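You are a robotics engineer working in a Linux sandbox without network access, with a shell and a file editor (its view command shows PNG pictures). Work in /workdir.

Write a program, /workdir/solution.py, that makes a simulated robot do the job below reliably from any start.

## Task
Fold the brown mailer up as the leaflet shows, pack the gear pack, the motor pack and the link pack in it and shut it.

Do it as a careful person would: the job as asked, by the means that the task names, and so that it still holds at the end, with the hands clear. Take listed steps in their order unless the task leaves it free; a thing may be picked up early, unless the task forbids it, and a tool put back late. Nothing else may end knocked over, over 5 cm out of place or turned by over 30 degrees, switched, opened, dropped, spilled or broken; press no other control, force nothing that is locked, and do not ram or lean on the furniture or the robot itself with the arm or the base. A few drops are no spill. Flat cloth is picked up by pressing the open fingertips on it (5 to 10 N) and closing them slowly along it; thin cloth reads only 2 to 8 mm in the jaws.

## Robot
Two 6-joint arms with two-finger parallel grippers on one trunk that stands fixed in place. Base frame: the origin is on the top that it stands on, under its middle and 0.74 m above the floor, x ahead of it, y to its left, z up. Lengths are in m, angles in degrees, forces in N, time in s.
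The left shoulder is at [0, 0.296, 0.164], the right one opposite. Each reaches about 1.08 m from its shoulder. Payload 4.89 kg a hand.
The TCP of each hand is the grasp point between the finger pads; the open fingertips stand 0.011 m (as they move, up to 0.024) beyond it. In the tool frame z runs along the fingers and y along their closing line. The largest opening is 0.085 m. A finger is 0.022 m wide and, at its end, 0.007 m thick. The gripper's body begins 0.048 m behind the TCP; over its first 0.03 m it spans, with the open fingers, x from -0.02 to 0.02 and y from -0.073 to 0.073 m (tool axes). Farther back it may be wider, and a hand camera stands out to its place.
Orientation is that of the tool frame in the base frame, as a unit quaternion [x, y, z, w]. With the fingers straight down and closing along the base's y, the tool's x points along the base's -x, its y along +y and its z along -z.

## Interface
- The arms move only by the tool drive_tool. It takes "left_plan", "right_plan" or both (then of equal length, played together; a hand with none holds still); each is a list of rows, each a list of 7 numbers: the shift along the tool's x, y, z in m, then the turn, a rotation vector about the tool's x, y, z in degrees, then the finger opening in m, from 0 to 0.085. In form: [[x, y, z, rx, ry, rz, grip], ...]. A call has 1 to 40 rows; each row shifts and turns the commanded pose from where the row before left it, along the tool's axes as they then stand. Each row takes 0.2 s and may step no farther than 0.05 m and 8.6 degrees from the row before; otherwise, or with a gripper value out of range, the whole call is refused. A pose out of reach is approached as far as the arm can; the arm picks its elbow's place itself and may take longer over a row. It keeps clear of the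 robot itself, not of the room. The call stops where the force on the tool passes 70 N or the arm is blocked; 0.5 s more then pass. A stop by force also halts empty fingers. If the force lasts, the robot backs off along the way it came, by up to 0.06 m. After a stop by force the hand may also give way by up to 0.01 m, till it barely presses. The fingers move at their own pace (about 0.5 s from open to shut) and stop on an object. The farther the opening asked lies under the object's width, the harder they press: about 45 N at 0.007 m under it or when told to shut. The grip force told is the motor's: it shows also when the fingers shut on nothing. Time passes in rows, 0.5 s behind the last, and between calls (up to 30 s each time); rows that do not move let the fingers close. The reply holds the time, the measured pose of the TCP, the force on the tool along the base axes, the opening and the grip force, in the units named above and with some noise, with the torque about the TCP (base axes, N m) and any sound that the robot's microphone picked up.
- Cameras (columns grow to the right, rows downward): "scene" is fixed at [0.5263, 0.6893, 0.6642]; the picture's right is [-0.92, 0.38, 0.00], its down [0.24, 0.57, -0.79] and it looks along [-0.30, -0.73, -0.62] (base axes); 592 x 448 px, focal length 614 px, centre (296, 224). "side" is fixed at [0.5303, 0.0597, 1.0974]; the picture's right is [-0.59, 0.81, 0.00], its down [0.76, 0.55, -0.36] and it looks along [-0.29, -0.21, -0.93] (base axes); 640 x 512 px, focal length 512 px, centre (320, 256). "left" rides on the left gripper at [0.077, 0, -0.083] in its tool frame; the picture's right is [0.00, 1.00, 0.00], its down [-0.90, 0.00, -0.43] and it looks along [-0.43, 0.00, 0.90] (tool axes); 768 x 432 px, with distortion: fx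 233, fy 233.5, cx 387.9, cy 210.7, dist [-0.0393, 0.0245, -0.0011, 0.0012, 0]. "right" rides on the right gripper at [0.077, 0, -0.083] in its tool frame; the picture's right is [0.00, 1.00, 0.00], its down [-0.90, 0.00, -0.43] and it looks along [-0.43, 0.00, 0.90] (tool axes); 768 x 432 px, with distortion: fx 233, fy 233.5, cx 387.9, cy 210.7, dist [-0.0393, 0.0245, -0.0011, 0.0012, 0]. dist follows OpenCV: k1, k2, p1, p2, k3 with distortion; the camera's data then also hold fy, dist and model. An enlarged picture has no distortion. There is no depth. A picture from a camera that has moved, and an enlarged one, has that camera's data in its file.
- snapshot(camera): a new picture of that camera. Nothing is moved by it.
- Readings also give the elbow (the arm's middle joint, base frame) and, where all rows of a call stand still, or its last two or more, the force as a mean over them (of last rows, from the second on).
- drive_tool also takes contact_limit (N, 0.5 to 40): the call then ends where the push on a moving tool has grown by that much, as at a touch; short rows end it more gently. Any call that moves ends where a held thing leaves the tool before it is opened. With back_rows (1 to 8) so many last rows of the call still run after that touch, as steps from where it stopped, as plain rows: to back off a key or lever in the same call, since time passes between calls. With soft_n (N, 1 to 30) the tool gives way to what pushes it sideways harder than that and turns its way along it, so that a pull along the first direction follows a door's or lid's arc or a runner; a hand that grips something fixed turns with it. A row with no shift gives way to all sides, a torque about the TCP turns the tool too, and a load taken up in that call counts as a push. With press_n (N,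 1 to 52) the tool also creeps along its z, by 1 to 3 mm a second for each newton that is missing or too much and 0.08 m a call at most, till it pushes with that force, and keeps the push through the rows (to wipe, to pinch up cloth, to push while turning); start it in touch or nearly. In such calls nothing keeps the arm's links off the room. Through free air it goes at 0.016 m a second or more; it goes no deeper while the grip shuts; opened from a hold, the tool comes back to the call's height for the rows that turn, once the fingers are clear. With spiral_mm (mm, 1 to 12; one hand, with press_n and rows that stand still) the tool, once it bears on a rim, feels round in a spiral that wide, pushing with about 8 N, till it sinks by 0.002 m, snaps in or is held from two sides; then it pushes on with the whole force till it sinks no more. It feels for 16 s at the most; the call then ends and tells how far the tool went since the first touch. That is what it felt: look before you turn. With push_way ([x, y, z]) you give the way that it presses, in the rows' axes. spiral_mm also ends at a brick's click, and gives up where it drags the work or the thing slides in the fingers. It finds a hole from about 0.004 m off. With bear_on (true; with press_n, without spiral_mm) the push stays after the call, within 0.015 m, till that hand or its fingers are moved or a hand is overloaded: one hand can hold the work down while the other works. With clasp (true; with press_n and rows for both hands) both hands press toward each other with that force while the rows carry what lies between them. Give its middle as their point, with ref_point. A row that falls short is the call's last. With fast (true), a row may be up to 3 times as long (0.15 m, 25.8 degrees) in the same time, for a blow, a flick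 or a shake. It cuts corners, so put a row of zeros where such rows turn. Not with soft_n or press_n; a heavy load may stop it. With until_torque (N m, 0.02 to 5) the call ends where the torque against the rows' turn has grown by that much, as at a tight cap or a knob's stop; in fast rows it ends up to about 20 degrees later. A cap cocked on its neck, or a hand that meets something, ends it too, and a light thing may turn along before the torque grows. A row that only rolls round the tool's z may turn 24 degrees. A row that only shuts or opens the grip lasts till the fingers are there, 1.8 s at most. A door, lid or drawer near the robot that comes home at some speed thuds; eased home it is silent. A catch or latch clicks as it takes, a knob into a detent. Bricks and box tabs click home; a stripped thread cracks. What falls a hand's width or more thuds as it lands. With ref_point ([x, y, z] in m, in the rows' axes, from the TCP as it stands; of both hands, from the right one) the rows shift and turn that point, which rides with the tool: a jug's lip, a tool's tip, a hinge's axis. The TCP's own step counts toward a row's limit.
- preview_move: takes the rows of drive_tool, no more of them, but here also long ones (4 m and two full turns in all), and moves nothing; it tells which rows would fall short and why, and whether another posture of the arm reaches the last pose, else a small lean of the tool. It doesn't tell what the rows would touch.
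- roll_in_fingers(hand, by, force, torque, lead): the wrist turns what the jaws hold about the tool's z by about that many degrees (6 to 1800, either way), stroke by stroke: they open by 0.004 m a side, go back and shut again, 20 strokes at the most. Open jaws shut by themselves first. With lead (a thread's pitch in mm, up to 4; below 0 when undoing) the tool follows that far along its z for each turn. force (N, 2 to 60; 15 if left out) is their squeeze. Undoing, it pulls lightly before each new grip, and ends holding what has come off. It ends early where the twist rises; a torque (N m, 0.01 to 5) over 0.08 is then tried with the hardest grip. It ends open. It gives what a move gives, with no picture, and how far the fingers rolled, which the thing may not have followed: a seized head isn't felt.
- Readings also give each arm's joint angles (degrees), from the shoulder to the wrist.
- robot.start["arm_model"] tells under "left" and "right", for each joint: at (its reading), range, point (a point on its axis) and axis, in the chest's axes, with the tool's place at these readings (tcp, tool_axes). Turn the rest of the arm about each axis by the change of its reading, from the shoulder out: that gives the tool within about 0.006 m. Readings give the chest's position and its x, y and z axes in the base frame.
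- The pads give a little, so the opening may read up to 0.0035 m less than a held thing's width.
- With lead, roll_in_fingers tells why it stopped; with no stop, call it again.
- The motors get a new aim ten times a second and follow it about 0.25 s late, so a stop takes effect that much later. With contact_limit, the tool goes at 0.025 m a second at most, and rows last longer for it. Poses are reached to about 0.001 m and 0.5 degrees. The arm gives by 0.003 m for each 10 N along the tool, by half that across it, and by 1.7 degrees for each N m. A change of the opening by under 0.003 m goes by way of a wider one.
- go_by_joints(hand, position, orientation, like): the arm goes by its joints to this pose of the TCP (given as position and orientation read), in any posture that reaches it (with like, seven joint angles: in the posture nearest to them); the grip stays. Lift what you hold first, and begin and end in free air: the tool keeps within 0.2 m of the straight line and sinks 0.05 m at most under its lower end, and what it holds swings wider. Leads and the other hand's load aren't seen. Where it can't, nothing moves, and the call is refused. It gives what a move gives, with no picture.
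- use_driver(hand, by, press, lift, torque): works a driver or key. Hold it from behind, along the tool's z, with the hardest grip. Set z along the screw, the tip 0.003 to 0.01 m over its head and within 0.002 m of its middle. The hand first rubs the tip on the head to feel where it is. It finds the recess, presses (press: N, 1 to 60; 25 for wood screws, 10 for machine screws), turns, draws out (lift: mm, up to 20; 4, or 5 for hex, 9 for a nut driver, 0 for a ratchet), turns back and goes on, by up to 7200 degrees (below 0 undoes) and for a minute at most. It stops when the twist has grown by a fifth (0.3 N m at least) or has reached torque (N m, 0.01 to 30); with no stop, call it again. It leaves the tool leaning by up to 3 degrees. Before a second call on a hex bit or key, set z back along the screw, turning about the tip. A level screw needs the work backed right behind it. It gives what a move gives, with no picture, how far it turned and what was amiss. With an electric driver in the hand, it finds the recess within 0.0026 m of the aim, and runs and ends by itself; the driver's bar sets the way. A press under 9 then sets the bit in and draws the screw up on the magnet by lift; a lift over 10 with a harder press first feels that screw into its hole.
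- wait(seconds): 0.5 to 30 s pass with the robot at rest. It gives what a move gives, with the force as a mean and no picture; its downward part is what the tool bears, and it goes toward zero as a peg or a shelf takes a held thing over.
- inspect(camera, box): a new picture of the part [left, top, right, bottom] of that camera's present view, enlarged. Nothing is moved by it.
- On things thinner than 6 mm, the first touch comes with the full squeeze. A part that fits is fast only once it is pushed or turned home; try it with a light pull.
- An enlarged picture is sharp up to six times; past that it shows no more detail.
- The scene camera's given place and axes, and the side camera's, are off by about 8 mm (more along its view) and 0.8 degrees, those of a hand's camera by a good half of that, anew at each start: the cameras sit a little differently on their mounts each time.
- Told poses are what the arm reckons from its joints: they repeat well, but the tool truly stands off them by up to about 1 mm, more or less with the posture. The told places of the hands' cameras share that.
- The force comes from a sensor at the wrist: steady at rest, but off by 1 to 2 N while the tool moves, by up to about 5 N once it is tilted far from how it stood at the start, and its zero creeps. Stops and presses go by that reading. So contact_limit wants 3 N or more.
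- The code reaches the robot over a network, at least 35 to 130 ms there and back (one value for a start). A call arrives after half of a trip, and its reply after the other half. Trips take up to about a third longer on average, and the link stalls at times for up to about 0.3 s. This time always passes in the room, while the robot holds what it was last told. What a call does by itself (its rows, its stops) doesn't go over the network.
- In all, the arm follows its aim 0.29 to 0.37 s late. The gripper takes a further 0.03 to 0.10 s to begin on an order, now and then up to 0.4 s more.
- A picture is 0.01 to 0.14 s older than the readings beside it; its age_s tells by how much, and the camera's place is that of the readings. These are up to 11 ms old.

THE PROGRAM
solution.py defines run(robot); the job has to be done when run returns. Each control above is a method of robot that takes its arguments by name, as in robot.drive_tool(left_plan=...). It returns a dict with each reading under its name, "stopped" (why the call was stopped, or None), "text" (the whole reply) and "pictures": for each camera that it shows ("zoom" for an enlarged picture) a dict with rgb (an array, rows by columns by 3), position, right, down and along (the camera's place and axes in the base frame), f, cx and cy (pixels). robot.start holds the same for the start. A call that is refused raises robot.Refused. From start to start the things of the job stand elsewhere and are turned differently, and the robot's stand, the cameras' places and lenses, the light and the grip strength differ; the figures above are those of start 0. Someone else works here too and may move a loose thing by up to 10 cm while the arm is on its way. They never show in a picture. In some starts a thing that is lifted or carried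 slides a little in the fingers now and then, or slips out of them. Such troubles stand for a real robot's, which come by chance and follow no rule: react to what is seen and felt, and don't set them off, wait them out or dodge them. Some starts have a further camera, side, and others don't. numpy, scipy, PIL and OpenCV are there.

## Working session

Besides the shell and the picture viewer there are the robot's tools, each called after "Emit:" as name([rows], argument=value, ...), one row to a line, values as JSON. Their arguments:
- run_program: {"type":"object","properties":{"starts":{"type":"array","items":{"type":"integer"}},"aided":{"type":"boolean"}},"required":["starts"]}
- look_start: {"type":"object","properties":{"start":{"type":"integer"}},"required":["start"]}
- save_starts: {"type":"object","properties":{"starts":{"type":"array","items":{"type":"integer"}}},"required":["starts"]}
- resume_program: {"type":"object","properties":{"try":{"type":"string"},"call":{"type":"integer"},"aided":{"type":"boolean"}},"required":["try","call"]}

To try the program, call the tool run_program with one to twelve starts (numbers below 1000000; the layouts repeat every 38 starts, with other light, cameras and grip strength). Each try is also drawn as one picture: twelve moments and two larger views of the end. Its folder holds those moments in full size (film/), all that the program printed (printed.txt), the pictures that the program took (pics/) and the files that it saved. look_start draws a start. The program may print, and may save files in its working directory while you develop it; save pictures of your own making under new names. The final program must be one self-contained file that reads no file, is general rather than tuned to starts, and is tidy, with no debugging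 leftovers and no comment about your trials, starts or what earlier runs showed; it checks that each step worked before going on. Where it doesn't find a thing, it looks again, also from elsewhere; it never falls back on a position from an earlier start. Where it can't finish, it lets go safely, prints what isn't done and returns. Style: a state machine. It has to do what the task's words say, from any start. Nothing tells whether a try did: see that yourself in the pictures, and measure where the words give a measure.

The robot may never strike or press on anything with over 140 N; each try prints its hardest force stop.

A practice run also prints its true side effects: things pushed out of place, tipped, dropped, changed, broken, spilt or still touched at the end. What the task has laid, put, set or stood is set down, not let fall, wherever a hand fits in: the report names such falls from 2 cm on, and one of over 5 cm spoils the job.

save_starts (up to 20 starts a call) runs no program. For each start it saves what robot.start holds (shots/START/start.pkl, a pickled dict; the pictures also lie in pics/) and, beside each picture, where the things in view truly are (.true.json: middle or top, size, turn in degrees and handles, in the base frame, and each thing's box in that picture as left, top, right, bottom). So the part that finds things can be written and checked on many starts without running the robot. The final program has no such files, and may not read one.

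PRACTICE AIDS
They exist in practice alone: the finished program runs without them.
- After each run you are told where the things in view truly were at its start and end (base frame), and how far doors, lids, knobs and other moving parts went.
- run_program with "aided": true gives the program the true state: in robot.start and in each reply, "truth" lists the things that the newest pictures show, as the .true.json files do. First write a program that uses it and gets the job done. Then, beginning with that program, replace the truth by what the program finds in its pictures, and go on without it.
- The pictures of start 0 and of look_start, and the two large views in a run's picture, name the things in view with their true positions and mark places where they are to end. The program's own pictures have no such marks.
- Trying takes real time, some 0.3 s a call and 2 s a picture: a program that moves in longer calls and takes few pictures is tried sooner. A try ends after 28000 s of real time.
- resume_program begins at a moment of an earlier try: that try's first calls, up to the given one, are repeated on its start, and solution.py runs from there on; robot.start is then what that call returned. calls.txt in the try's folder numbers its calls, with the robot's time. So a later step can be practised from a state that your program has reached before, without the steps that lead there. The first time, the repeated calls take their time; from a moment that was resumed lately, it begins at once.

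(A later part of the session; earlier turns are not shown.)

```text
truly, at the end (base frame, m): brown mailer middle [0.326, 0.0, 0.002], turned -89.0 degrees; gear pack middle [0.333, -0.053, 0.011], turned 1.0 degrees; brown mailer inside top [0.33, 0.0, 0.003], turned -89.0 degrees; motor pack middle [0.328, 0.058, 0.012], turned -180.0 degrees; link pack middle [0.332, 0.005, 0.011], turned -179.0 degrees; brown mailer right wall top middle [0.328, -0.105, 0.075], turned to 89.0 degrees (shut 90.0, open 0.0); brown mailer left wall top middle [0.324, 0.105, 0.074], turned to 92.4 degrees (shut 90.0, open 0.0); brown mailer right lid wing middle [0.33, -0.096, 0.046], turned to 90.7 degrees (shut 90.0, open 0.0); brown mailer left lid wing middle [0.326, 0.096, 0.046], turned to 93.0 degrees (shut 90.0, open 0.0); brown mailer right front ear middle [0.292, -0.106, 0.036], turned to 89.6 degrees (shut 90.0, open 0.0); brown mailer right outer wall middle [0.328, -0.108, 0.038], turned to 89.6 degrees (shut 90.0, open 0.0); brown mailer left outer wall middle [0.324, 0.109, 0.038], turned to 89.6 degrees (shut 90.0, open 0.0); brown mailer left front ear middle [0.288, 0.104, 0.036], turned to 89.6 degrees (shut 90.0, open 0.0); brown mailer right inner wall middle [0.328, -0.101, 0.039], turned to 90.5 degrees (shut 90.0, open 0.0); brown mailer left inner wall middle [0.324, 0.101, 0.038], turned to 87.0 degrees (shut 90.0, open 0.0); brown mailer left back ear middle [0.36, 0.106, 0.037], turned to 89.6 degrees (shut 90.0, open 0.0)
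truly, parts that move: brown mailer right front ear turns from 90 (shut) to 0 (open) degrees: -0 at the start, -76.6 to 149.2 on the way, 89.6 at the end; brown mailer left front ear turns from 90 (shut) to 0 (open) degrees: -0 at the start, -76.6 to 148.9 on the way, 89.6 at the end; brown mailer right inner wall turns from 90 (shut) to 0 (open) degrees: 0 at the start, -0.9 to 121.3 on the way, 90.5 at the end; brown mailer right wall top turns from 90 (shut) to 0 (open) degrees: 0 at the start, 0 to 90.1 on the way, 89 at the end; brown mailer front wall turns from 90 (shut) to 0 (open) degrees: 0 at the start, 0 to 160.9 on the way, 90.9 at the end; brown mailer right outer wall turns from 90 (shut) to 0 (open) degrees: -0 at the start, -0.1 to 90.4 on the way, 89.6 at the end; brown mailer left outer wall turns from 90 (shut) to 0 (open) degrees: 0 at the start, -0.1 to 90.4 on the way, 89.6 at the end; brown mailer left wall top turns from 90 (shut) to 0 (open) degrees: 0 at the start, 0 to 92.8 on the way, 92.4 at the end
Trouble with packing the gear pack: the fingers did not close on the gear pack
The mailer is folded, packed and shut.

start 477: the program ran to its end; ended at 653 s after 344 calls; force stops 0; side effects: none; picture: runs/055_start477/film.png
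truly, at the start (base frame, m): brown mailer middle [0.262, -0.062, 0.002], turned 63.0 degrees; gear pack middle [0.272, -0.416, 0.008], turned 109.0 degrees; brown mailer inside top [0.259, -0.061, 0.003], turned 63.0 degrees; motor pack middle [0.267, 0.245, 0.009], turned 112.0 degrees; link pack middle [0.225, 0.354, 0.008], turned 3.0 degrees; brown mailer right inner wall middle [0.364, 0.137, 0.002], turned to 0.0 degrees (shut 90.0, open 0.0); brown mailer right wall top middle [0.346, 0.102, 0.002], turned to 0.0 degrees (shut 90.0, open 0.0); brown mailer right front ear middle [0.414, 0.012, 0.002], turned to -0.0 degrees (shut 90.0, open 0.0); brown mailer right outer wall middle [0.328, 0.067, 0.002], turned to -0.0 degrees (shut 90.0, open 0.0); brown mailer front wall middle [0.354, -0.109, 0.002], turned to 0.0 degrees (shut 90.0, open 0.0); brown mailer right back ear middle [0.233, 0.104, 0.002], turned to 0.0 degrees (shut 90.0, open 0.0); brown mailer left front ear middle [0.292, -0.229, 0.002], turned to -0.0 degrees (shut 90.0, open 0.0)
truly, at the end (base frame, m): brown mailer middle [0.325, -0.003, 0.002], turned -88.0 degrees; gear pack middle [0.33, -0.056, 0.011], turned 1.0 degrees; brown mailer inside top [0.329, -0.003, 0.003], turned -88.0 degrees; motor pack middle [0.326, 0.055, 0.012], turned 3.0 degrees; link pack middle [0.33, 0.002, 0.011], turned 2.0 degrees; brown mailer right wall top middle [0.329, -0.108, 0.074], turned to 93.3 degrees (shut 90.0, open 0.0); brown mailer left wall top middle [0.321, 0.102, 0.074], turned to 93.5 degrees (shut 90.0, open 0.0); brown mailer right lid wing middle [0.33, -0.099, 0.046], turned to 91.8 degrees (shut 90.0, open 0.0); brown mailer left lid wing middle [0.323, 0.093, 0.046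], turned to 91.8 degrees (shut 90.0, open 0.0); brown mailer right front ear middle [0.293, -0.11, 0.037], turned to 89.6 degrees (shut 90.0, open 0.0); brown mailer right outer wall middle [0.329, -0.112, 0.038], turned to 89.6 degrees (shut 90.0, open 0.0); brown mailer left outer wall middle [0.321, 0.105, 0.038], turned to 89.6 degrees (shut 90.0, open 0.0); brown mailer right inner wall middle [0.328, -0.105, 0.038], turned to 86.1 degrees (shut 90.0, open 0.0); brown mailer left front ear middle [0.285, 0.1, 0.037], turned to 89.6 degrees (shut 90.0, open 0.0); brown mailer left inner wall middle [0.321, 0.098, 0.038], turned to 85.9 degrees (shut 90.0, open 0.0); brown mailer left back ear middle [0.357, 0.103, 0.037], turned to 89.6 degrees (shut 90.0, open 0.0)
truly, parts that move: brown mailer right inner wall turns from 90 (shut) to 0 (open) degrees: 0 at the start, -0.8 to 120.8 on the way, 86.1 at the end; brown mailer right wall top turns from 90 (shut) to 0 (open) degrees: 0 at the start, 0 to 94.6 on the way, 93.3 at the end; brown mailer right front ear turns from 90 (shut) to 0 (open) degrees: -0 at the start, -77.7 to 149.4 on the way, 89.6 at the end; brown mailer right outer wall turns from 90 (shut) to 0 (open) degrees: -0 at the start, -0.1 to 90.4 on the way, 89.6 at the end; brown mailer front wall turns from 90 (shut) to 0 (open) degrees: 0 at the start, 0 to 161.3 on the way, 90.5 at the end; brown mailer right back ear turns from 90 (shut) to 0 (open) degrees: 0 at the start, -78.2 to 148.6 on the way, 89.6 at the end; brown mailer left front ear turns from 90 (shut) to 0 (open) degrees: -0 at the start, -77.7 to 149.8 on the way, 89.6 at the end; brown mailer left outer wall turns from 90 (shut) to 0 (open) degrees: 0 at the start, -0.1 to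 90.4 on the way, 89.6 at the end
Trouble with packing the motor pack: the fingers did not close on the motor pack
Trouble with packing the link pack: stopped in row 9 (left hand): the held thing left the tool; the commanded pose is now the measured one
The mailer is folded, packed and shut.

start 479: the program ran to its end; ended at 622 s after 322 calls; force stops 0; side effects: none; picture: runs/055_start479/film.png
truly, at the start (base frame, m): brown mailer middle [0.318, -0.01, 0.002], turned 109.0 degrees; gear pack middle [0.264, -0.379, 0.008], turned -116.0 degrees; brown mailer inside top [0.314, -0.012, 0.003], turned 109.0 degrees; motor pack middle [0.406, 0.272, 0.009], turned 96.0 degrees; link pack middle [0.228, 0.337, 0.008], turned 18.0 degrees; brown mailer left front ear middle [0.458, -0.105, 0.002], turned to -0.0 degrees (shut 90.0, open 0.0); brown mailer left inner wall middle [0.39, -0.222, 0.002], turned to 0.0 degrees (shut 90.0, open 0.0); brown mailer left wall top middle [0.378, -0.185, 0.002], turned to 0.0 degrees (shut 90.0, open 0.0); brown mailer right front ear middle [0.37, 0.15, 0.002], turned to -0.0 degrees (shut 90.0, open 0.0); brown mailer left outer wall middle [0.365, -0.147, 0.002], turned to 0.0 degrees (shut 90.0, open 0.0); brown mailer front wall middle [0.415, 0.023, 0.002], turned to 0.0 degrees (shut 90.0, open 0.0); brown mailer right inner wall middle [0.245, 0.202, 0.002], turned to 0.0 degrees (shut 90.0, open 0.0); brown mailer right wall top middle [0.257, 0.165, 0.002], turned to 0.0 degrees (shut 90.0, open 0.0); brown mailer right outer wall middle [0.27, 0.127, 0.002], turned to -0.0 degrees (shut 90.0, open 0.0); brown mailer left back ear middle [0.265, -0.171, 0.002], turned to 0.0 degrees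 (shut 90.0, open 0.0)
truly, at the end (base frame, m): brown mailer middle [0.329, -0.002, 0.002], turned -87.0 degrees; gear pack middle [0.337, -0.054, 0.011], turned -177.0 degrees; brown mailer inside top [0.333, -0.001, 0.003], turned -87.0 degrees; motor pack middle [0.329, 0.056, 0.012], turned -177.0 degrees; link pack middle [0.331, 0.004, 0.011], turned 2.0 degrees; brown mailer left wall top middle [0.324, 0.103, 0.074], turned to 91.6 degrees (shut 90.0, open 0.0); brown mailer right wall top middle [0.335, -0.107, 0.075], turned to 89.0 degrees (shut 90.0, open 0.0); brown mailer left lid wing middle [0.326, 0.094, 0.046], turned to 92.5 degrees (shut 90.0, open 0.0); brown mailer right lid wing middle [0.337, -0.097, 0.046], turned to 92.8 degrees (shut 90.0, open 0.0); brown mailer right front ear middle [0.299, -0.109, 0.036], turned to 89.6 degrees (shut 90.0, open 0.0); brown mailer left outer wall middle [0.324, 0.107, 0.038], turned to 89.6 degrees (shut 90.0, open 0.0); brown mailer right outer wall middle [0.335, -0.11, 0.038], turned to 89.6 degrees (shut 90.0, open 0.0); brown mailer left front ear middle [0.288, 0.101, 0.036], turned to 89.6 degrees (shut 90.0, open 0.0); brown mailer right inner wall middle [0.335, -0.103, 0.039], turned to 90.4 degrees (shut 90.0, open 0.0); brown mailer left inner wall middle [0.324, 0.1, 0.038], turned to 87.8 degrees (shut 90.0, open 0.0); brown mailer left back ear middle [0.36, 0.105, 0.037], turned to 89.6 degrees (shut 90.0, open 0.0)
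truly, parts that move: brown mailer left front ear turns from 90 (shut) to 0 (open) degrees: -0 at the start, -76.1 to 149.4 on the way, 89.6 at the end; brown mailer left inner wall turns from 90 (shut) to 0 (open) degrees: 0 at the start, -0.8 to 110.6 on the way, 87.8 at the end; brown mailer left wall top turns from 90 (shut) to 0 (open) degrees: 0 at the start, 0 to 92.7 on the way, 91.6 at the end; brown mailer right front ear turns from 90 (shut) to 0 (open) degrees: -0 at the start, -76.1 to 151 on the way, 89.6 at the end; brown mailer left outer wall turns from 90 (shut) to 0 (open) degrees: 0 at the start, -0.1 to 90.4 on the way, 89.6 at the end; brown mailer front wall turns from 90 (shut) to 0 (open) degrees: 0 at the start, 0 to 160.8 on the way, 90.7 at the end; brown mailer right inner wall turns from 90 (shut) to 0 (open) degrees: 0 at the start, -0.1 to 120.1 on the way, 90.4 at the end; brown mailer right wall top turns from 90 (shut) to 0 (open) degrees: 0 at the start, 0 to 89.9 on the way, 89 at the end
Trouble with packing the link pack: stopped in row 8 (left hand): the held thing left the tool; the commanded pose is now the measured one
The mailer is folded, packed and shut.

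start 480: the program ran to its end; ended at 661 s after 327 calls; force stops 0; side effects: none; picture: runs/055_start480/film.png
truly, at the start (base frame, m): brown mailer middle [0.301, -0.043, 0.002], turned 84.0 degrees; gear pack middle [0.341, -0.375, 0.008], turned -134.0 degrees; brown mailer inside top [0.297, -0.043, 0.003], turned 84.0 degrees; motor pack middle [0.36, 0.337, 0.009], turned 81.0 degrees; link pack middle [0.056, 0.197, 0.008], turned 122.0 degrees; brown mailer right front ear middle [0.417, 0.08, 0.002], turned to -0.0 degrees (shut 90.0, open 0.0); brown mailer right inner wall middle [0.325, 0.179, 0.002], turned to 0.0 degrees (shut 90.0, open 0.0); brown mailer right wall top middle [0.321, 0.14, 0.002], turned to 0.0 degrees (shut 90.0, open 0.0); brown mailer left front ear middle [0.387, -0.189, 0.002], turned to -0.0 degrees (shut 90.0, open 0.0); brown mailer right outer wall middle [0.317, 0.101, 0.002], turned to -0.0 degrees (shut 90.0, open 0.0); brown mailer front wall middle [0.403, -0.055, 0.002], turned to 0.0 degrees (shut 90.0, open 0.0); brown mailer left inner wall middle [0.276, -0.266, 0.002], turned to 0.0 degrees (shut 90.0, open 0.0); brown mailer left wall top middle [0.28, -0.227, 0.002], turned to 0.0 degrees (shut 90.0, open 0.0); brown mailer left outer wall middle [0.285, -0.187, 0.002], turned to 0.0 degrees (shut 90.0, open 0.0)
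truly, at the end (base frame, m): brown mailer middle [0.321, 0.003, 0.002], turned -88.0 degrees; gear pack middle [0.327, -0.049, 0.011], turned 2.0 degrees; brown mailer inside top [0.325, 0.003, 0.003], turned -88.0 degrees; motor pack middle [0.326, 0.061, 0.012], turned -178.0 degrees; link pack middle [0.325, 0.006, 0.011], turned 180.0 degrees; brown mailer left wall top middle [0.317, 0.108, 0.075], turned to 90.7 degrees (shut 90.0, open 0.0); brown mailer right wall top middle [0.325, -0.102, 0.075], turned to 82.9 degrees (shut 90.0, open 0.0); brown mailer left lid wing middle [0.32, 0.099, 0.046], turned to 92.1 degrees (shut 90.0, open 0.0); brown mailer right lid wing middle [0.327, -0.092, 0.046], turned to 93.4 degrees (shut 90.0, open 0.0); brown mailer left outer wall middle [0.317, 0.112, 0.038], turned to 89.6 degrees (shut 90.0, open 0.0); brown mailer right front ear middle [0.289, -0.103, 0.036], turned to 89.6 degrees (shut 90.0, open 0.0); brown mailer left front ear middle [0.282, 0.107, 0.036], turned to 89.6 degrees (shut 90.0, open 0.0); brown mailer right outer wall middle [0.325, -0.105, 0.038], turned to 89.7 degrees (shut 90.0, open 0.0); brown mailer left inner wall middle [0.318, 0.104, 0.038], turned to 88.7 degrees (shut 90.0, open 0.0); brown mailer right inner wall middle [0.325, -0.098, 0.039], turned to 96.5 degrees (shut 90.0, open 0.0); brown mailer left back ear middle [0.354, 0.109, 0.037], turned to 89.6 degrees (shut 90.0, open 0.0)
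truly, parts that move: brown mailer right front ear turns from 90 (shut) to 0 (open) degrees: -0 at the start, -75.7 to 149.6 on the way, 89.6 at the end; brown mailer right inner wall turns from 90 (shut) to 0 (open) degrees: 0 at the start, -0.4 to 120.3 on the way, 96.5 at the end; brown mailer right wall top turns from 90 (shut) to 0 (open) degrees: 0 at the start, 0 to 83.3 on the way, 82.9 at the end; brown mailer left front ear turns from 90 (shut) to 0 (open) degrees: -0 at the start, -75.7 to 149.3 on the way, 89.6 at the end; brown mailer right outer wall turns from 90 (shut) to 0 (open) degrees: -0 at the start, -0.1 to 90.4 on the way, 89.7 at the end; brown mailer front wall turns from 90 (shut) to 0 (open) degrees: 0 at the start, 0 to 160.6 on the way, 91 at the end; brown mailer left inner wall turns from 90 (shut) to 0 (open) degrees: 0 at the start, -0.6 to 109.6 on the way, 88.7 at the end; brown mailer left wall top turns from 90 (shut) to 0 (open) degrees: 0 at the start, 0 to 91.3 on the way, 90.7 at the end
The mailer is folded, packed and shut.

start 481: the program ran to its end; ended at 646 s after 338 calls; force stops 0; side effects: none; picture: runs/055_start481/film.png
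truly, at the start (base frame, m): brown mailer middle [0.343, -0.021, 0.002], turned 108.0 degrees; gear pack middle [0.205, -0.382, 0.008], turned -91.0 degrees; brown mailer inside top [0.339, -0.023, 0.003], turned 108.0 degrees; motor pack middle [0.341, 0.294, 0.009], turned 34.0 degrees; link pack middle [0.084, 0.172, 0.008], turned 151.0 degrees; brown mailer left inner wall middle [0.411, -0.235, 0.002], turned to 0.0 degrees (shut 90.0, open 0.0); brown mailer left wall top middle [0.399, -0.197, 0.002], turned to 0.0 degrees (shut 90.0, open 0.0); brown mailer left front ear middle [0.481, -0.119, 0.002], turned to -0.0 degrees (shut 90.0, open 0.0); brown mailer left outer wall middle [0.387, -0.159, 0.002], turned to 0.0 degrees (shut 90.0, open 0.0); brown mailer left back ear middle [0.287, -0.181, 0.002], turned to 0.0 degrees (shut 90.0, open 0.0); brown mailer front wall middle [0.441, 0.01, 0.002], turned to 0.0 degrees (shut 90.0, open 0.0); brown mailer right front ear middle [0.399, 0.138, 0.002], turned to -0.0 degrees (shut 90.0, open 0.0); brown mailer left lid wing middle [0.186, -0.203, 0.002], turned to 0.0 degrees (shut 90.0, open 0.0); brown mailer back wall middle [0.245, -0.053, 0.002], turned to -0.0 degrees (shut 90.0, open 0.0)
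truly, at the end (base frame, m): brown mailer middle [0.322, -0.004, 0.002], turned -90.0 degrees; gear pack middle [0.326, -0.057, 0.011], turned 179.0 degrees; brown mailer inside top [0.326, -0.004, 0.003], turned -90.0 degrees; motor pack middle [0.327, 0.056, 0.012], turned -180.0 degrees; link pack middle [0.323, 0.0, 0.011], turned 179.0 degrees; brown mailer right wall top middle [0.322, -0.109, 0.075], turned to 86.9 degrees (shut 90.0, open 0.0); brown mailer left wall top middle [0.322, 0.102, 0.074], turned to 92.4 degrees (shut 90.0, open 0.0); brown mailer right lid wing middle [0.323, -0.1, 0.046], turned to 91.1 degrees (shut 90.0, open 0.0); brown mailer right outer wall middle [0.322, -0.112, 0.038], turned to 89.6 degrees (shut 90.0, open 0.0); brown mailer right front ear middle [0.286, -0.109, 0.037], turned to 89.6 degrees (shut 90.0, open 0.0); brown mailer left lid wing middle [0.324, 0.092, 0.046], turned to 93.3 degrees (shut 90.0, open 0.0); brown mailer right inner wall middle [0.322, -0.105, 0.039], turned to 92.5 degrees (shut 90.0, open 0.0); brown mailer left outer wall middle [0.322, 0.105, 0.038], turned to 89.6 degrees (shut 90.0, open 0.0); brown mailer left front ear middle [0.286, 0.102, 0.037], turned to 89.6 degrees (shut 90.0, open 0.0); brown mailer left inner wall middle [0.322, 0.098, 0.038], turned to 87.0 degrees (shut 90.0, open 0.0); brown mailer right back ear middle [0.358, -0.109, 0.037], turned to 89.6 degrees (shut 90.0, open 0.0)
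truly, parts that move: brown mailer left inner wall turns from 90 (shut) to 0 (open) degrees: 0 at the start, -0.3 to 109.4 on the way, 87 at the end; brown mailer left wall top turns from 90 (shut) to 0 (open) degrees: 0 at the start, 0 to 93.1 on the way, 92.4 at the end; brown mailer left front ear turns from 90 (shut) to 0 (open) degrees: -0 at the start, -76.9 to 150.3 on the way, 89.6 at the end; brown mailer left outer wall turns from 90 (shut) to 0 (open) degrees: 0 at the start, -0.1 to 90.3 on the way, 89.6 at the end; brown mailer left back ear turns from 90 (shut) to 0 (open) degrees: 0 at the start, -78.1 to 148.2 on the way, 89.6 at the end; brown mailer front wall turns from 90 (shut) to 0 (open) degrees: 0 at the start, 0 to 161 on the way, 90.4 at the end; brown mailer right front ear turns from 90 (shut) to 0 (open) degrees: -0 at the start, -76.9 to 150 on the way, 89.6 at the end; brown mailer left lid wing turns from 90 (shut) to 0 (open) degrees: 0 at the start, 0 to 161.6 on the way, 93.3 at the end
Trouble with packing the motor pack: stopped in row 6 (left hand): the held thing left the tool; the commanded pose is now the measured one
The mailer is folded, packed and shut.

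start 482: the program ran to its end; ended at 614 s after 325 calls; force stops 0; side effects: none; picture: runs/055_start482/film.png
truly, at the start (base frame, m): brown mailer middle [0.299, 0.047, 0.002], turned 81.0 degrees; gear pack middle [0.272, -0.313, 0.008], turned -145.0 degrees; brown mailer inside top [0.295, 0.047, 0.003], turned 81.0 degrees; motor pack middle [0.24, 0.388, 0.009], turned 155.0 degrees; link pack middle [0.021, 0.273, 0.008], turned 134.0 degrees; brown mailer left front ear middle [0.379, -0.103, 0.002], turned to -0.0 degrees (shut 90.0, open 0.0); brown mailer front wall middle [0.4, 0.031, 0.002], turned to 0.0 degrees (shut 90.0, open 0.0); brown mailer right inner wall middle [0.334, 0.268, 0.002], turned to 0.0 degrees (shut 90.0, open 0.0); brown mailer right front ear middle [0.42, 0.164, 0.002], turned to -0.0 degrees (shut 90.0, open 0.0); brown mailer left outer wall middle [0.277, -0.097, 0.002], turned to 0.0 degrees (shut 90.0, open 0.0); brown mailer right wall top middle [0.328, 0.229, 0.002], turned to 0.0 degrees (shut 90.0, open 0.0); brown mailer left wall top middle [0.27, -0.136, 0.002], turned to 0.0 degrees (shut 90.0, open 0.0); brown mailer left inner wall middle [0.264, -0.175, 0.002], turned to 0.0 degrees (shut 90.0, open 0.0); brown mailer right outer wall middle [0.321, 0.19, 0.002], turned to -0.0 degrees (shut 90.0, open 0.0)
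truly, at the end (base frame, m): brown mailer middle [0.322, 0.004, 0.002], turned -88.0 degrees; gear pack middle [0.326, -0.05, 0.011], turned 1.0 degrees; brown mailer inside top [0.326, 0.004, 0.003], turned -88.0 degrees; motor pack middle [0.323, 0.062, 0.012], turned -179.0 degrees; brown mailer left wall top middle [0.318, 0.109, 0.075], turned to 90.8 degrees (shut 90.0, open 0.0); brown mailer right wall top middle [0.326, -0.101, 0.075], turned to 87.1 degrees (shut 90.0, open 0.0); brown mailer left lid wing middle [0.32, 0.1, 0.047], turned to 92.7 degrees (shut 90.0, open 0.0); brown mailer right lid wing middle [0.328, -0.093, 0.047], turned to 90.9 degrees (shut 90.0, open 0.0); brown mailer left outer wall middle [0.317, 0.112, 0.038], turned to 89.6 degrees (shut 90.0, open 0.0); brown mailer left front ear middle [0.282, 0.107, 0.036], turned to 89.6 degrees (shut 90.0, open 0.0); brown mailer right front ear middle [0.29, -0.103, 0.036], turned to 89.6 degrees (shut 90.0, open 0.0); brown mailer left inner wall middle [0.318, 0.105, 0.038], turned to 88.6 degrees (shut 90.0, open 0.0); brown mailer right outer wall middle [0.326, -0.105, 0.038], turned to 89.6 degrees (shut 90.0, open 0.0); brown mailer right inner wall middle [0.326, -0.098, 0.039], turned to 92.3 degrees (shut 90.0, open 0.0); brown mailer left back ear middle [0.354, 0.11, 0.037], turned to 89.6 degrees (shut 90.0, open 0.0); brown mailer right back ear middle [0.363, -0.1, 0.037], turned to 89.6 degrees (shut 90.0, open 0.0)
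truly, parts that move: brown mailer left front ear turns from 90 (shut) to 0 (open) degrees: -0 at the start, -76.9 to 149.8 on the way, 89.6 at the end; brown mailer front wall turns from 90 (shut) to 0 (open) degrees: 0 at the start, 0 to 161 on the way, 90.9 at the end; brown mailer right inner wall turns from 90 (shut) to 0 (open) degrees: 0 at the start, -0.4 to 120.9 on the way, 92.3 at the end; brown mailer right front ear turns from 90 (shut) to 0 (open) degrees: -0 at the start, -76.9 to 149 on the way, 89.6 at the end; brown mailer left outer wall turns from 90 (shut) to 0 (open) degrees: 0 at the start, -0.2 to 90.4 on the way, 89.6 at the end; brown mailer right wall top turns from 90 (shut) to 0 (open) degrees: 0 at the start, 0 to 88.2 on the way, 87.1 at the end; brown mailer left wall top turns from 90 (shut) to 0 (open) degrees: 0 at the start, 0 to 91.5 on the way, 90.8 at the end; brown mailer left inner wall turns from 90 (shut) to 0 (open) degrees: 0 at the start, -0.6 to 110.8 on the way, 88.6 at the end
The mailer is folded, packed and shut.

start 483: the program ran to its end; ended at 589 s after 302 calls; force stops 0; side effects: none; picture: runs/055_start483/film.png
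truly, at the start (base frame, m): brown mailer middle [0.251, -0.093, 0.002], turned 69.0 degrees; gear pack middle [0.249, -0.419, 0.008], turned -17.0 degrees; brown mailer inside top [0.247, -0.092, 0.003], turned 69.0 degrees; motor pack middle [0.028, 0.227, 0.009], turned -170.0 degrees; link pack middle [0.3, 0.387, 0.008], turned 139.0 degrees; brown mailer front wall middle [0.347, -0.129, 0.002], turned to 0.0 degrees (shut 90.0, open 0.0); brown mailer left front ear middle [0.299, -0.255, 0.002], turned to -0.0 degrees (shut 90.0, open 0.0)
truly, at the end (base frame, m): brown mailer middle [0.326, 0.003, 0.002], turned -89.0 degrees; gear pack middle [0.331, -0.048, 0.011], turned 1.0 degrees; brown mailer inside top [0.33, 0.003, 0.003], turned -89.0 degrees; motor pack middle [0.329, 0.061, 0.012], turned 1.0 degrees; link pack middle [0.33, 0.006, 0.011], turned -179.0 degrees; brown mailer left wall top middle [0.324, 0.108, 0.074], turned to 92.1 degrees (shut 90.0, open 0.0); brown mailer right wall top middle [0.329, -0.102, 0.075], turned to 87.8 degrees (shut 90.0, open 0.0); brown mailer left lid wing middle [0.326, 0.099, 0.046], turned to 91.2 degrees (shut 90.0, open 0.0); brown mailer right lid wing middle [0.331, -0.093, 0.046], turned to 92.7 degrees (shut 90.0, open 0.0); brown mailer left outer wall middle [0.324, 0.111, 0.038], turned to 89.6 degrees (shut 90.0, open 0.0); brown mailer right front ear middle [0.293, -0.103, 0.036], turned to 89.6 degrees (shut 90.0, open 0.0); brown mailer right outer wall middle [0.329, -0.106, 0.038], turned to 89.6 degrees (shut 90.0, open 0.0); brown mailer left front ear middle [0.288, 0.107, 0.036], turned to 89.6 degrees (shut 90.0, open 0.0); brown mailer left inner wall middle [0.324, 0.104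, 0.038], turned to 87.4 degrees (shut 90.0, open 0.0); brown mailer right inner wall middle [0.329, -0.098, 0.039], turned to 91.6 degrees (shut 90.0, open 0.0); brown mailer left back ear middle [0.36, 0.109, 0.037], turned to 89.6 degrees (shut 90.0, open 0.0)
truly, parts that move: brown mailer front wall turns from 90 (shut) to 0 (open) degrees: 0 at the start, 0 to 161.2 on the way, 90.8 at the end; brown mailer left front ear turns from 90 (shut) to 0 (open) degrees: -0 at the start, -77.4 to 149.2 on the way, 89.6 at the end; brown mailer right inner wall turns from 90 (shut) to 0 (open) degrees: 0 at the start, -0.7 to 121.2 on the way, 91.6 at the end; brown mailer right wall top turns from 90 (shut) to 0 (open) degrees: 0 at the start, 0 to 88.9 on the way, 87.8 at the end; brown mailer right outer wall turns from 90 (shut) to 0 (open) degrees: -0 at the start, -0.1 to 90.4 on the way, 89.6 at the end; brown mailer left outer wall turns from 90 (shut) to 0 (open) degrees: 0 at the start, -0.1 to 90.3 on the way, 89.6 at the end; brown mailer right front ear turns from 90 (shut) to 0 (open) degrees: -0 at the start, -77.4 to 149.4 on the way, 89.6 at the end; brown mailer left wall top turns from 90 (shut) to 0 (open) degrees: 0 at the start, 0 to 92.4 on the way, 92.1 at the end
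The mailer is folded, packed and shut.
```

```bash
cd /workdir && cat dev/parts/c_sight.py
```

```text
# ---------------------------------------------------------------- sight

def grid(xs, ys, spacing, height=0):
    x, y = np.meshgrid(np.arange(*xs, spacing), np.arange(*ys, spacing))
    return np.c_[x.ravel(), y.ravel(), np.full(x.size, height)].astype(float)


class Camera:
    """What has been learnt of a camera: the table's colour in it and the error of its mount."""

    def __init__(self):
        self.white, self.mount = None, np.zeros(6)


class View:
    """One picture. Its colours are log ratios: `warm` is nil on the table, `rosy` on table and card."""

    def __init__(self, picture, camera, hand=None):
        self.camera = camera
        self.position = np.array(picture['position']) * 1000
        self.axes = np.array([picture[key] for key in ('right', 'down', 'along')])
        self.focal = vec(picture['f'], picture.get('fy') or picture['f'])
        self.centre = vec(picture['cx'], picture['cy']) - 0.5
        self.dist = np.zeros(5) if picture.get('dist') is None else picture['dist']
        rgb = cv2.GaussianBlur(np.asarray(picture['rgb'], np.float32), (0, 0), 0.7)
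        self.size = rgb.shape[:2]
        if camera.white is None:
            seen = self.sample(rgb, grid((100, 350), (-460, 460), 10))
            grey = seen[(seen.min(axis=1) > 40) & (seen.min(axis=1) > 0.75 * seen.max(axis=1))]
            camera.white = np.median(grey / grey.mean(axis=1)[:, None], axis=0) if len(grey) else np.ones(3)
        red, green, blue = np.moveaxis(np.log(rgb / camera.white.astype(np.float32) + 4), 2, 0)
        self.warm, self.rosy = red - blue, 0.59 * red + 0.41 * blue - green
        self.lit = red > np.log(62)
        self.hidden = (red < np.log(50)) & (np.abs(self.warm) < 0.3) & (self.rosy < 0.15)
        self.hidden = cv2.morphologyEx(self.hidden.astype(np.uint8), cv2.MORPH_OPEN, np.ones((5, 5))) > 0
        if hand is not None:
            self.hidden |= self.paint(gripper_shape(hand)) > 0

    def project(self, points):
        """Columns and rows of points in the base frame."""
        mount = self.camera.mount
        seen = ((points - self.position) @ self.axes.T - mount[:3]) @ cv2.Rodrigues(np.radians(mount[3:]))[0]
        x, y = (seen[:, :2] / np.maximum(seen[:, 2:], 1)).T
        r2 = np.minimum(x * x + y * y, 5)
        k1, k2, p1, p2, k3 = self.dist
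        swell = 1 + r2 * (k1 + r2 * (k2 + r2 * k3)) + 2 * np.clip(p1 * y + p2 * x, -0.1, 0.1)
        return np.c_[x * swell + p2 * r2, y * swell + p1 * r2] * self.focal + self.centre

    def sample(self, image, points):
        """The values of an image at points in the base frame; zero out of view."""
        column, row = np.rint(self.project(points)).astype(int).T
        inside = (row >= 0) & (row < self.size[0]) & (column >= 0) & (column < self.size[1])
        return (image[row * inside, column * inside].T * inside).T

    def paint(self, solids):
        """The pixels that these convex solids cover."""
        canvas = np.zeros(self.size, np.uint8)
        corners = np.rint(8 * np.clip(self.project(np.vstack(solids)), -3000, 3000)).astype(np.int32)
        for part in np.split(corners, np.cumsum([len(solid) for solid in solids[:-1]], dtype=int)):
            cv2.fillConvexPoly(canvas, cv2.convexHull(part), 1, shift=3)
        return canvas

    def votes(self, thing):
        """For each pixel: 1 where a thing shows, -1 where it does not and 0 where it could be hidden."""
        if thing == 'mailer':
            shows = (self.warm > 0.3) & (np.abs(self.rosy) < 0.11)
        elif thing == 'gear':
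            shows = filled((self.warm < -0.3) & (self.rosy > -0.03 - 0.12 * self.warm ** 2) & (self.rosy < 0.11))
        else:
            weight = np.clip(self.rosy - 0.2, 0, 0.2) * ~self.hidden
            pink = cv2.GaussianBlur((self.rosy - 0.625 * self.warm) * weight, (0, 0), 5) > 0
            hue = {'link': pink, 'motor': ~pink, 'either': True}[thing]
            shows = filled((self.rosy > 0.11) & self.lit & ~self.hidden & hue)
        return np.where(self.hidden, 0, np.where(shows, 1, -1)).astype(np.int8)


def filled(mask):
    """The larger patches of a mask with their hollows filled: a pack's colour runs round a white label."""
    whole = np.zeros(mask.shape, np.uint8)
    for patch in cv2.findContours(mask.astype(np.uint8), cv2.RETR_EXTERNAL, cv2.CHAIN_APPROX_SIMPLE)[0]:
        if cv2.contourArea(patch) > 40:
            cv2.fillConvexPoly(whole, cv2.convexHull(patch), 1)
    return whole > 0


def gripper_shape(pose):
    """Solids round the fingers and the palm, a little too large."""
    half, reach = pose.grip / 2, finger_reach(pose.grip)
    tip = [(17, half - 6, reach + 7), (17, half + 14, reach + 7),
           (19, half - 6, reach - 42), (19, half + 24, reach - 38)]
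    link = [(22, half - 6, reach - 42), (22, half + 36, reach - 42), (24, 80, -70), (24, 4, -72)]
    palm = [(24, 0, -56), (24, 34, -56), (24, 34, -75), (24, 0, -75)]
    return [np.array([(flank * x, finger * y, z) for x, y, z in part for flank in SIGNS]) @ pose.R.T + pose.p
            for part in (tip, link, palm) for finger in SIGNS]


def agreement(polls, frame, shape):
    """The sum of the votes under a shape's outline, over pairs of a view and its votes."""
    solids = [frame.to_base(solid) for solid in shape]
    return sum(cv2.sumElems(view.paint(solids).view(np.int8) * votes)[0] for view, votes in polls)


def climb(polls, frame, shape, steps, radius):
    """Shift and turn a shape, by ever smaller steps, to where it agrees best with the votes."""
    place = vec(*frame.origin[:2], frame.yaw)
    best = agreement(polls, frame, shape)
    for step in steps:
        moved = True
        while moved:
            moved = False
            for way, sign in product(np.diag((step, step, np.degrees(step / radius))), SIGNS):
                score = agreement(polls, Frame(*place + sign * way), shape)
                if score > best:
                    best, place, moved = score, place + sign * way, True
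    return Frame(*place), best


class OutlineFit:
    """Fits the mailer's place, the angles of its creases and the cameras' mounts to its outline."""

    NUMBER, POINT, WAY = rim_points()

    def __init__(self, views, frame, angles, slack, cameras=()):
        self.views, self.angles, self.creases, self.cameras = views, dict(angles), list(slack), cameras
        self.start = np.concatenate([(*frame.origin[:2], frame.yaw), [angles.get(name, 0) for name in slack],
                                     *[camera.mount for camera in cameras]])
        self.spread = np.concatenate([(20, 20, 10), list(slack.values()), *[(6, 6, 6, 1, 1, 1)] * len(cameras)])
        values = self.start.copy()
        for reach in (9, 6, 4, 3, 3):
            self._adopt(values)
            matches = [self._match(view, reach) for view in views]
            miss = self._miss(matches, values)
            slopes = np.column_stack([(self._miss(matches, values + 0.05 * way) - miss) / 0.05
                                      for way in np.eye(len(values))])
            step = np.zeros(len(values))
            for _ in range(8):
                weights = 0.2 / (1 + ((miss + slopes @ step) / (reach / 5)) ** 2)
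                step = np.linalg.solve(slopes.T * weights @ slopes + np.diag(self.spread ** -2.0),
                                       (self.start - values) / self.spread ** 2 - slopes.T * weights @ miss)
            values += step
        self.share = np.sum(np.abs(self._miss(matches, values)) < 1.5) / max(sum(match[-1] for match in matches), 1)

    def _adopt(self, values):
        self.frame = Frame(*values[:3])
        self.angles.update(zip(self.creases, values[3:]))
        for camera, mount in zip(self.cameras, values[3 + len(self.creases):].reshape(-1, 6)):
            camera.mount = mount.copy()
        self.turns, shifts = (np.array(part)[self.NUMBER] for part in zip(*unfold(self.angles)))
        self.points = self.frame.to_base(np.einsum('nij,nj->ni', self.turns, self.POINT) + shifts)

    def _match(self, view, reach):
        """Look across each rim that should stand against the background for the place where the card ends."""
        faces = self.turns[:, :, 2] @ self.frame.R.T
        skin = faces * CARD / 2 * np.sign(np.sum(faces * (view.position - self.points), axis=1))[:, None]
        at = view.project(self.points + skin)
        way = view.project(self.points + skin + np.einsum('nij,nj->ni', self.turns, self.WAY) @ self.frame.R.T) - at
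        out = way[:, ::-1] * (1, -1) / (np.linalg.norm(way, axis=1)[:, None] + 1e-9)

        def across(image, offsets, beyond):
            where = at[:, None] + out[:, None] * np.reshape(offsets, (-1, 1))
            return map_coordinates(image.astype(np.float32), where.T[::-1], order=1, cval=beyond).T

        covered = across(view.paint([self.frame.to_base(solid) for solid in mailer_shape(self.angles)]),
                         (-6, -3.5, 3.5, 6), 0) @ (1, 1, -1, -1)
        out *= np.sign(covered)[:, None]
        offsets = np.arange(-reach - 1.5, reach + 1.6, 0.5)
        due = (np.abs(covered) > 1.9) & (across(view.hidden, offsets, 1).max(axis=1) < 0.5)
        profile = across(np.clip(view.warm, 0, 0.55), offsets, 0)
        drop = profile[:, :-6] - profile[:, 6:]
        peak = np.argmax(drop, axis=1)
        found = due & (drop.max(axis=1) > 0.17) & (peak > 0) & (peak < drop.shape[1] - 1)
        hump = np.clip(drop - 0.7 * drop.max(axis=1)[:, None], 0, None)
        hump *= np.abs(np.arange(drop.shape[1]) - peak[:, None]) < 5
        edge = at + out * (hump @ offsets[3:-3] / (hump.sum(axis=1) + 1e-9))[:, None]
        return found, skin[found], edge[found], out[found], due.sum()

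    def _miss(self, matches, values):
        self._adopt(values)
        return np.concatenate([np.sum((view.project(self.points[found] + skin) - edge) * out, axis=1)
                               for view, (found, skin, edge, out, _) in zip(self.views, matches)])


def find_mailer(views, angles, near=None):
    """The mailer's rough place: sought from `near`, or else all over the table."""
    polls, shape = [(view, view.votes('mailer')) for view in views], mailer_shape(angles)
    if near is None:
        cells = grid((-50, 520), (-500, 500), 10, CARD)
        cells = cells[sum(view.sample(votes, cells) for view, votes in polls) > 0]
        if len(cells) < 100:
            raise Trouble('the mailer is not in sight')
        middle = np.mean([panel.mean(axis=0) for panel in shape], axis=0)
        near = max((Frame(*(cells.mean(axis=0) - rot(Z, yaw) @ middle)[:2], yaw) for yaw in range(-180, 180, 10)),
                   key=lambda frame: agreement(polls, frame, shape))
    return climb(polls, near, shape, (16, 8, 4, 2), 200)[0]


def find_angles(views, frame, expected, former):
    """The angles, after some creases were moved from `former`: those expected, unless others agree clearly better."""
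    polls = [(view, view.votes('mailer')) for view in views]

    def best(angles, changes):
        def score(change):
            doubt = max((100 + abs(angle - angles[crease]) for crease, angle in change.items()), default=0)
            return agreement(polls, frame, mailer_shape(angles | change)) - doubt

        return angles | max([{}, *changes], key=score)

    found = best(expected, [former])
    for crease, was in former.items():
        low, high = sorted((was, expected[crease]))
        found = best(found, [{crease: angle} for angle in np.arange(low - 20, high + 16, 4)
                             if abs(angle - found[crease]) > 17])
    return found


def find_pack(views, name, cells):
    """A pack's place on one of the cells, or None."""
    size = PACKS[name]
    polls, shape = [(view, view.votes(name)) for view in views], [block(size)]
    tally = np.array([view.sample(votes, cells + size[2] * Z) for view, votes in polls])
    cells = cells[2 * (tally > 0).sum(axis=0) > (tally < 0).sum(axis=0)]
    if len(cells) < 12:
        return None
    close = np.linalg.norm(cells[:, None] - cells, axis=2) < 50
    x, y, _ = cells[close[np.argmax(close.sum(axis=1))]].mean(axis=0)
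    frame = max((Frame(x, y, yaw) for yaw in range(0, 180, 10)), key=lambda frame: agreement(polls, frame, shape))
    frame = climb(polls, frame, shape, (6, 3, 1.5, 0.6), 35)[0]
    for view, votes in polls:
        if agreement([(view, votes)], frame, shape) > 0.4 * view.paint([frame.to_base(shape[0])]).sum() > 60:
            return frame
    return None


def find_table_edge(views):
    """How far ahead the table ends; infinite where no edge shows."""
    xs, steps = np.arange(300, 580, 2), []
    cells = grid((300, 580), (-480, 480), 2)
    for view in views:
        clear = view.sample(~view.hidden & (np.abs(view.warm) < 0.25), cells).reshape(-1, len(xs))
        warm = view.sample(view.warm, cells).reshape(-1, len(xs))
        steps.append(np.ma.array(warm[:, 6:] - warm[:, :-6], mask=~(clear[:, 6:] & clear[:, :-6])))
    step = np.convolve(np.ma.median(np.ma.vstack(steps), axis=0).filled(0), np.ones(5) / 5, 'same')
    return xs[np.argmax(step) + 3] if step.max() > 0.04 else np.inf


class Eyes:
    """Takes the pictures and keeps what they showed: the mailer's place and angles, the packs, the table."""

    # Where the left hand looks from: x, y, z and the bearing of its camera. The right hand mirrors it.
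    SURVEY = ((430, 230, 280, 5), (300, 190, 250, 90), (330, 190, 220, 180))
    SEARCH = ((330, 330, 260, 180), (220, 130, 240, 135), (370, 480, 250, 150), (430, 230, 280, 5))
    CELL = 3

    def __init__(self, rig):
        self.rig, self.cameras = rig, defaultdict(Camera)
        self.views, self.box, self.edge = [], None, np.inf
        self.angles, self.packs, self.contents = dict.fromkeys(PANELS, 0), {}, {}

    def look(self, *names):
        return [View(self.rig.robot.snapshot(camera=name)['pictures'][name], self.cameras[name],
                     self.rig.pose(name) if name in HANDS else None) for name in names]

    def look_from(self, x, y, z, camera, hands=HANDS, middle=0):
        """Take pictures from either side of a middle line; where that lies aside, only the farther hand follows it."""
        goals = {hand: ROOM.pose((x, flank * (y + min(flank * middle, 0)), z), rot(Z, flank * camera) @ X, 85)
                 for hand, flank in FLANK.items() if hand in hands}
        across = [hand for hand in hands if FLANK[hand] * self.rig.aim[hand].p[1] < -120]
        for group in filter(None, (across, hands)):
            self.rig.travel({hand: goals[hand] for hand in group}, max(z, *[self.rig.aim[hand].p[2] for hand in group]))
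        return self.look(*hands)

    def survey(self):
        """Find everything. The flat blank, seen from several sides, also tells how the cameras sit."""
        self.rig.drive({hand: [self.rig.overhead(hand, self.rig.aim[hand], 330)] for hand in HANDS}, speed=200)
        self.views = views = [view for place in self.SURVEY for view in self.look_from(*place)]
        cameras = [self.cameras[hand] for hand in HANDS]
        fit = OutlineFit(views, find_mailer(views, self.angles), self.angles, {}, cameras)
        if fit.share < 0.8:
            self.cameras.clear()
            raise Trouble('the pictures do not agree on where the mailer lies')
        self.box, self.edge = fit.frame, find_table_edge(views)
        self.packs = {name: find_pack(views, name, self.table()) for name in PACKS}

    def table(self):
        """The cells of the table, but for those between the mailer's walls."""
        cells = grid((-80, min(self.edge, 520)), (-660, 660), 5)
        if self.angles['wall', 1] < 45:
            return cells
        return cells[np.any(np.abs(self.box.to_local(cells)[:, :2]) > (HALF_LENGTH, HALF_WIDTH), axis=1)]

    def watch(self, *bends, hands=HANDS):
        """Look at the mailer from above, after these bends have been made."""
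        expected = self.angles | {bend.crease: bend.expected for bend in bends}
        x, y, _ = self.box.origin
        lid_stands = 60 < expected['wall', 1] + expected['lid'] < 150
        place = (x + 45, 215, 290) if lid_stands else (max(x, 315) - 30, 180, 220)
        self.views = self.look_from(*place, 90, hands, np.clip(y, -60, 60))
        fit = self._fit(self.box, expected)
        if fit.share < 0.25:
            fit = self._fit(find_mailer(self.views, expected), expected)
        former = {bend.crease: self.angles[bend.crease] for bend in bends}
        angles = find_angles(self.views, fit.frame, fit.angles, former)
        if angles != fit.angles:
            fit = self._fit(fit.frame, angles)
        if fit.share < 0.45:
            raise Trouble('the mailer does not look as it should')
        self.box, self.angles = fit.frame, fit.angles

    def confirm(self, hand):
        """Make sure that nobody has moved the mailer since the last look."""
        self.views = self.look(hand)
        if not self._fit(self.box, self.angles).frame.near(self.box, 7, 3):
            raise Trouble('the mailer has been moved')

    def _fit(self, frame, angles):
        """The better of two fits: one from where the mailer was, one from where it seems to be."""
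        slack = {name: 6 for name, angle in angles.items()
                 if name != 'floor' and not (name[0] in STRIP and angle in (0, LATCHED))}
        fit, rough = OutlineFit(self.views, frame, angles, slack), find_mailer(self.views, angles, frame)
        if rough.near(fit.frame, 6, 3):
            return fit
        return max(fit, OutlineFit(self.views, rough, angles, slack), key=lambda fit: fit.share)

    def search(self, name):
        """Find a pack on the table, from one place after another."""
        fixed = [camera for camera in self.rig.robot.start['pictures'] if camera not in HANDS]
        rounds = chain((self.look_from(*place) for place in self.SEARCH), map(self.look, fixed))
        for view in chain.from_iterable(rounds):
            self.packs[name] = find_pack([view], name, self.table())
            if self.packs[name]:
                return
        raise Trouble(f'the {name} pack is not in sight')

    def look_in(self, hand):
        """Look straight down into the mailer, and keep the cells of its floor on which packs show.

        In the shade of the walls, red and pink cannot be told apart.
        """
        self.rig.make_way(hand)
        self.rig.travel({hand: self.box.pose((0, 55, 150), -Y, 85)}, 160)
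        view, cells = self.look(hand)[0], grid((-99, 100), (-63, 64), self.CELL, CARD + 16)
        self.contents = {kind: cells[view.sample(view.votes(kind), self.box.to_base(cells)) > 0]
                         for kind in ('gear', 'either')}

    def filling(self, name):
        """How much of the mailer's floor shows a pack's colour, in units of that pack's top."""
        return len(self.contents[name if name == 'gear' else 'either']) * self.CELL ** 2 / PACKS[name][:2].prod()
```

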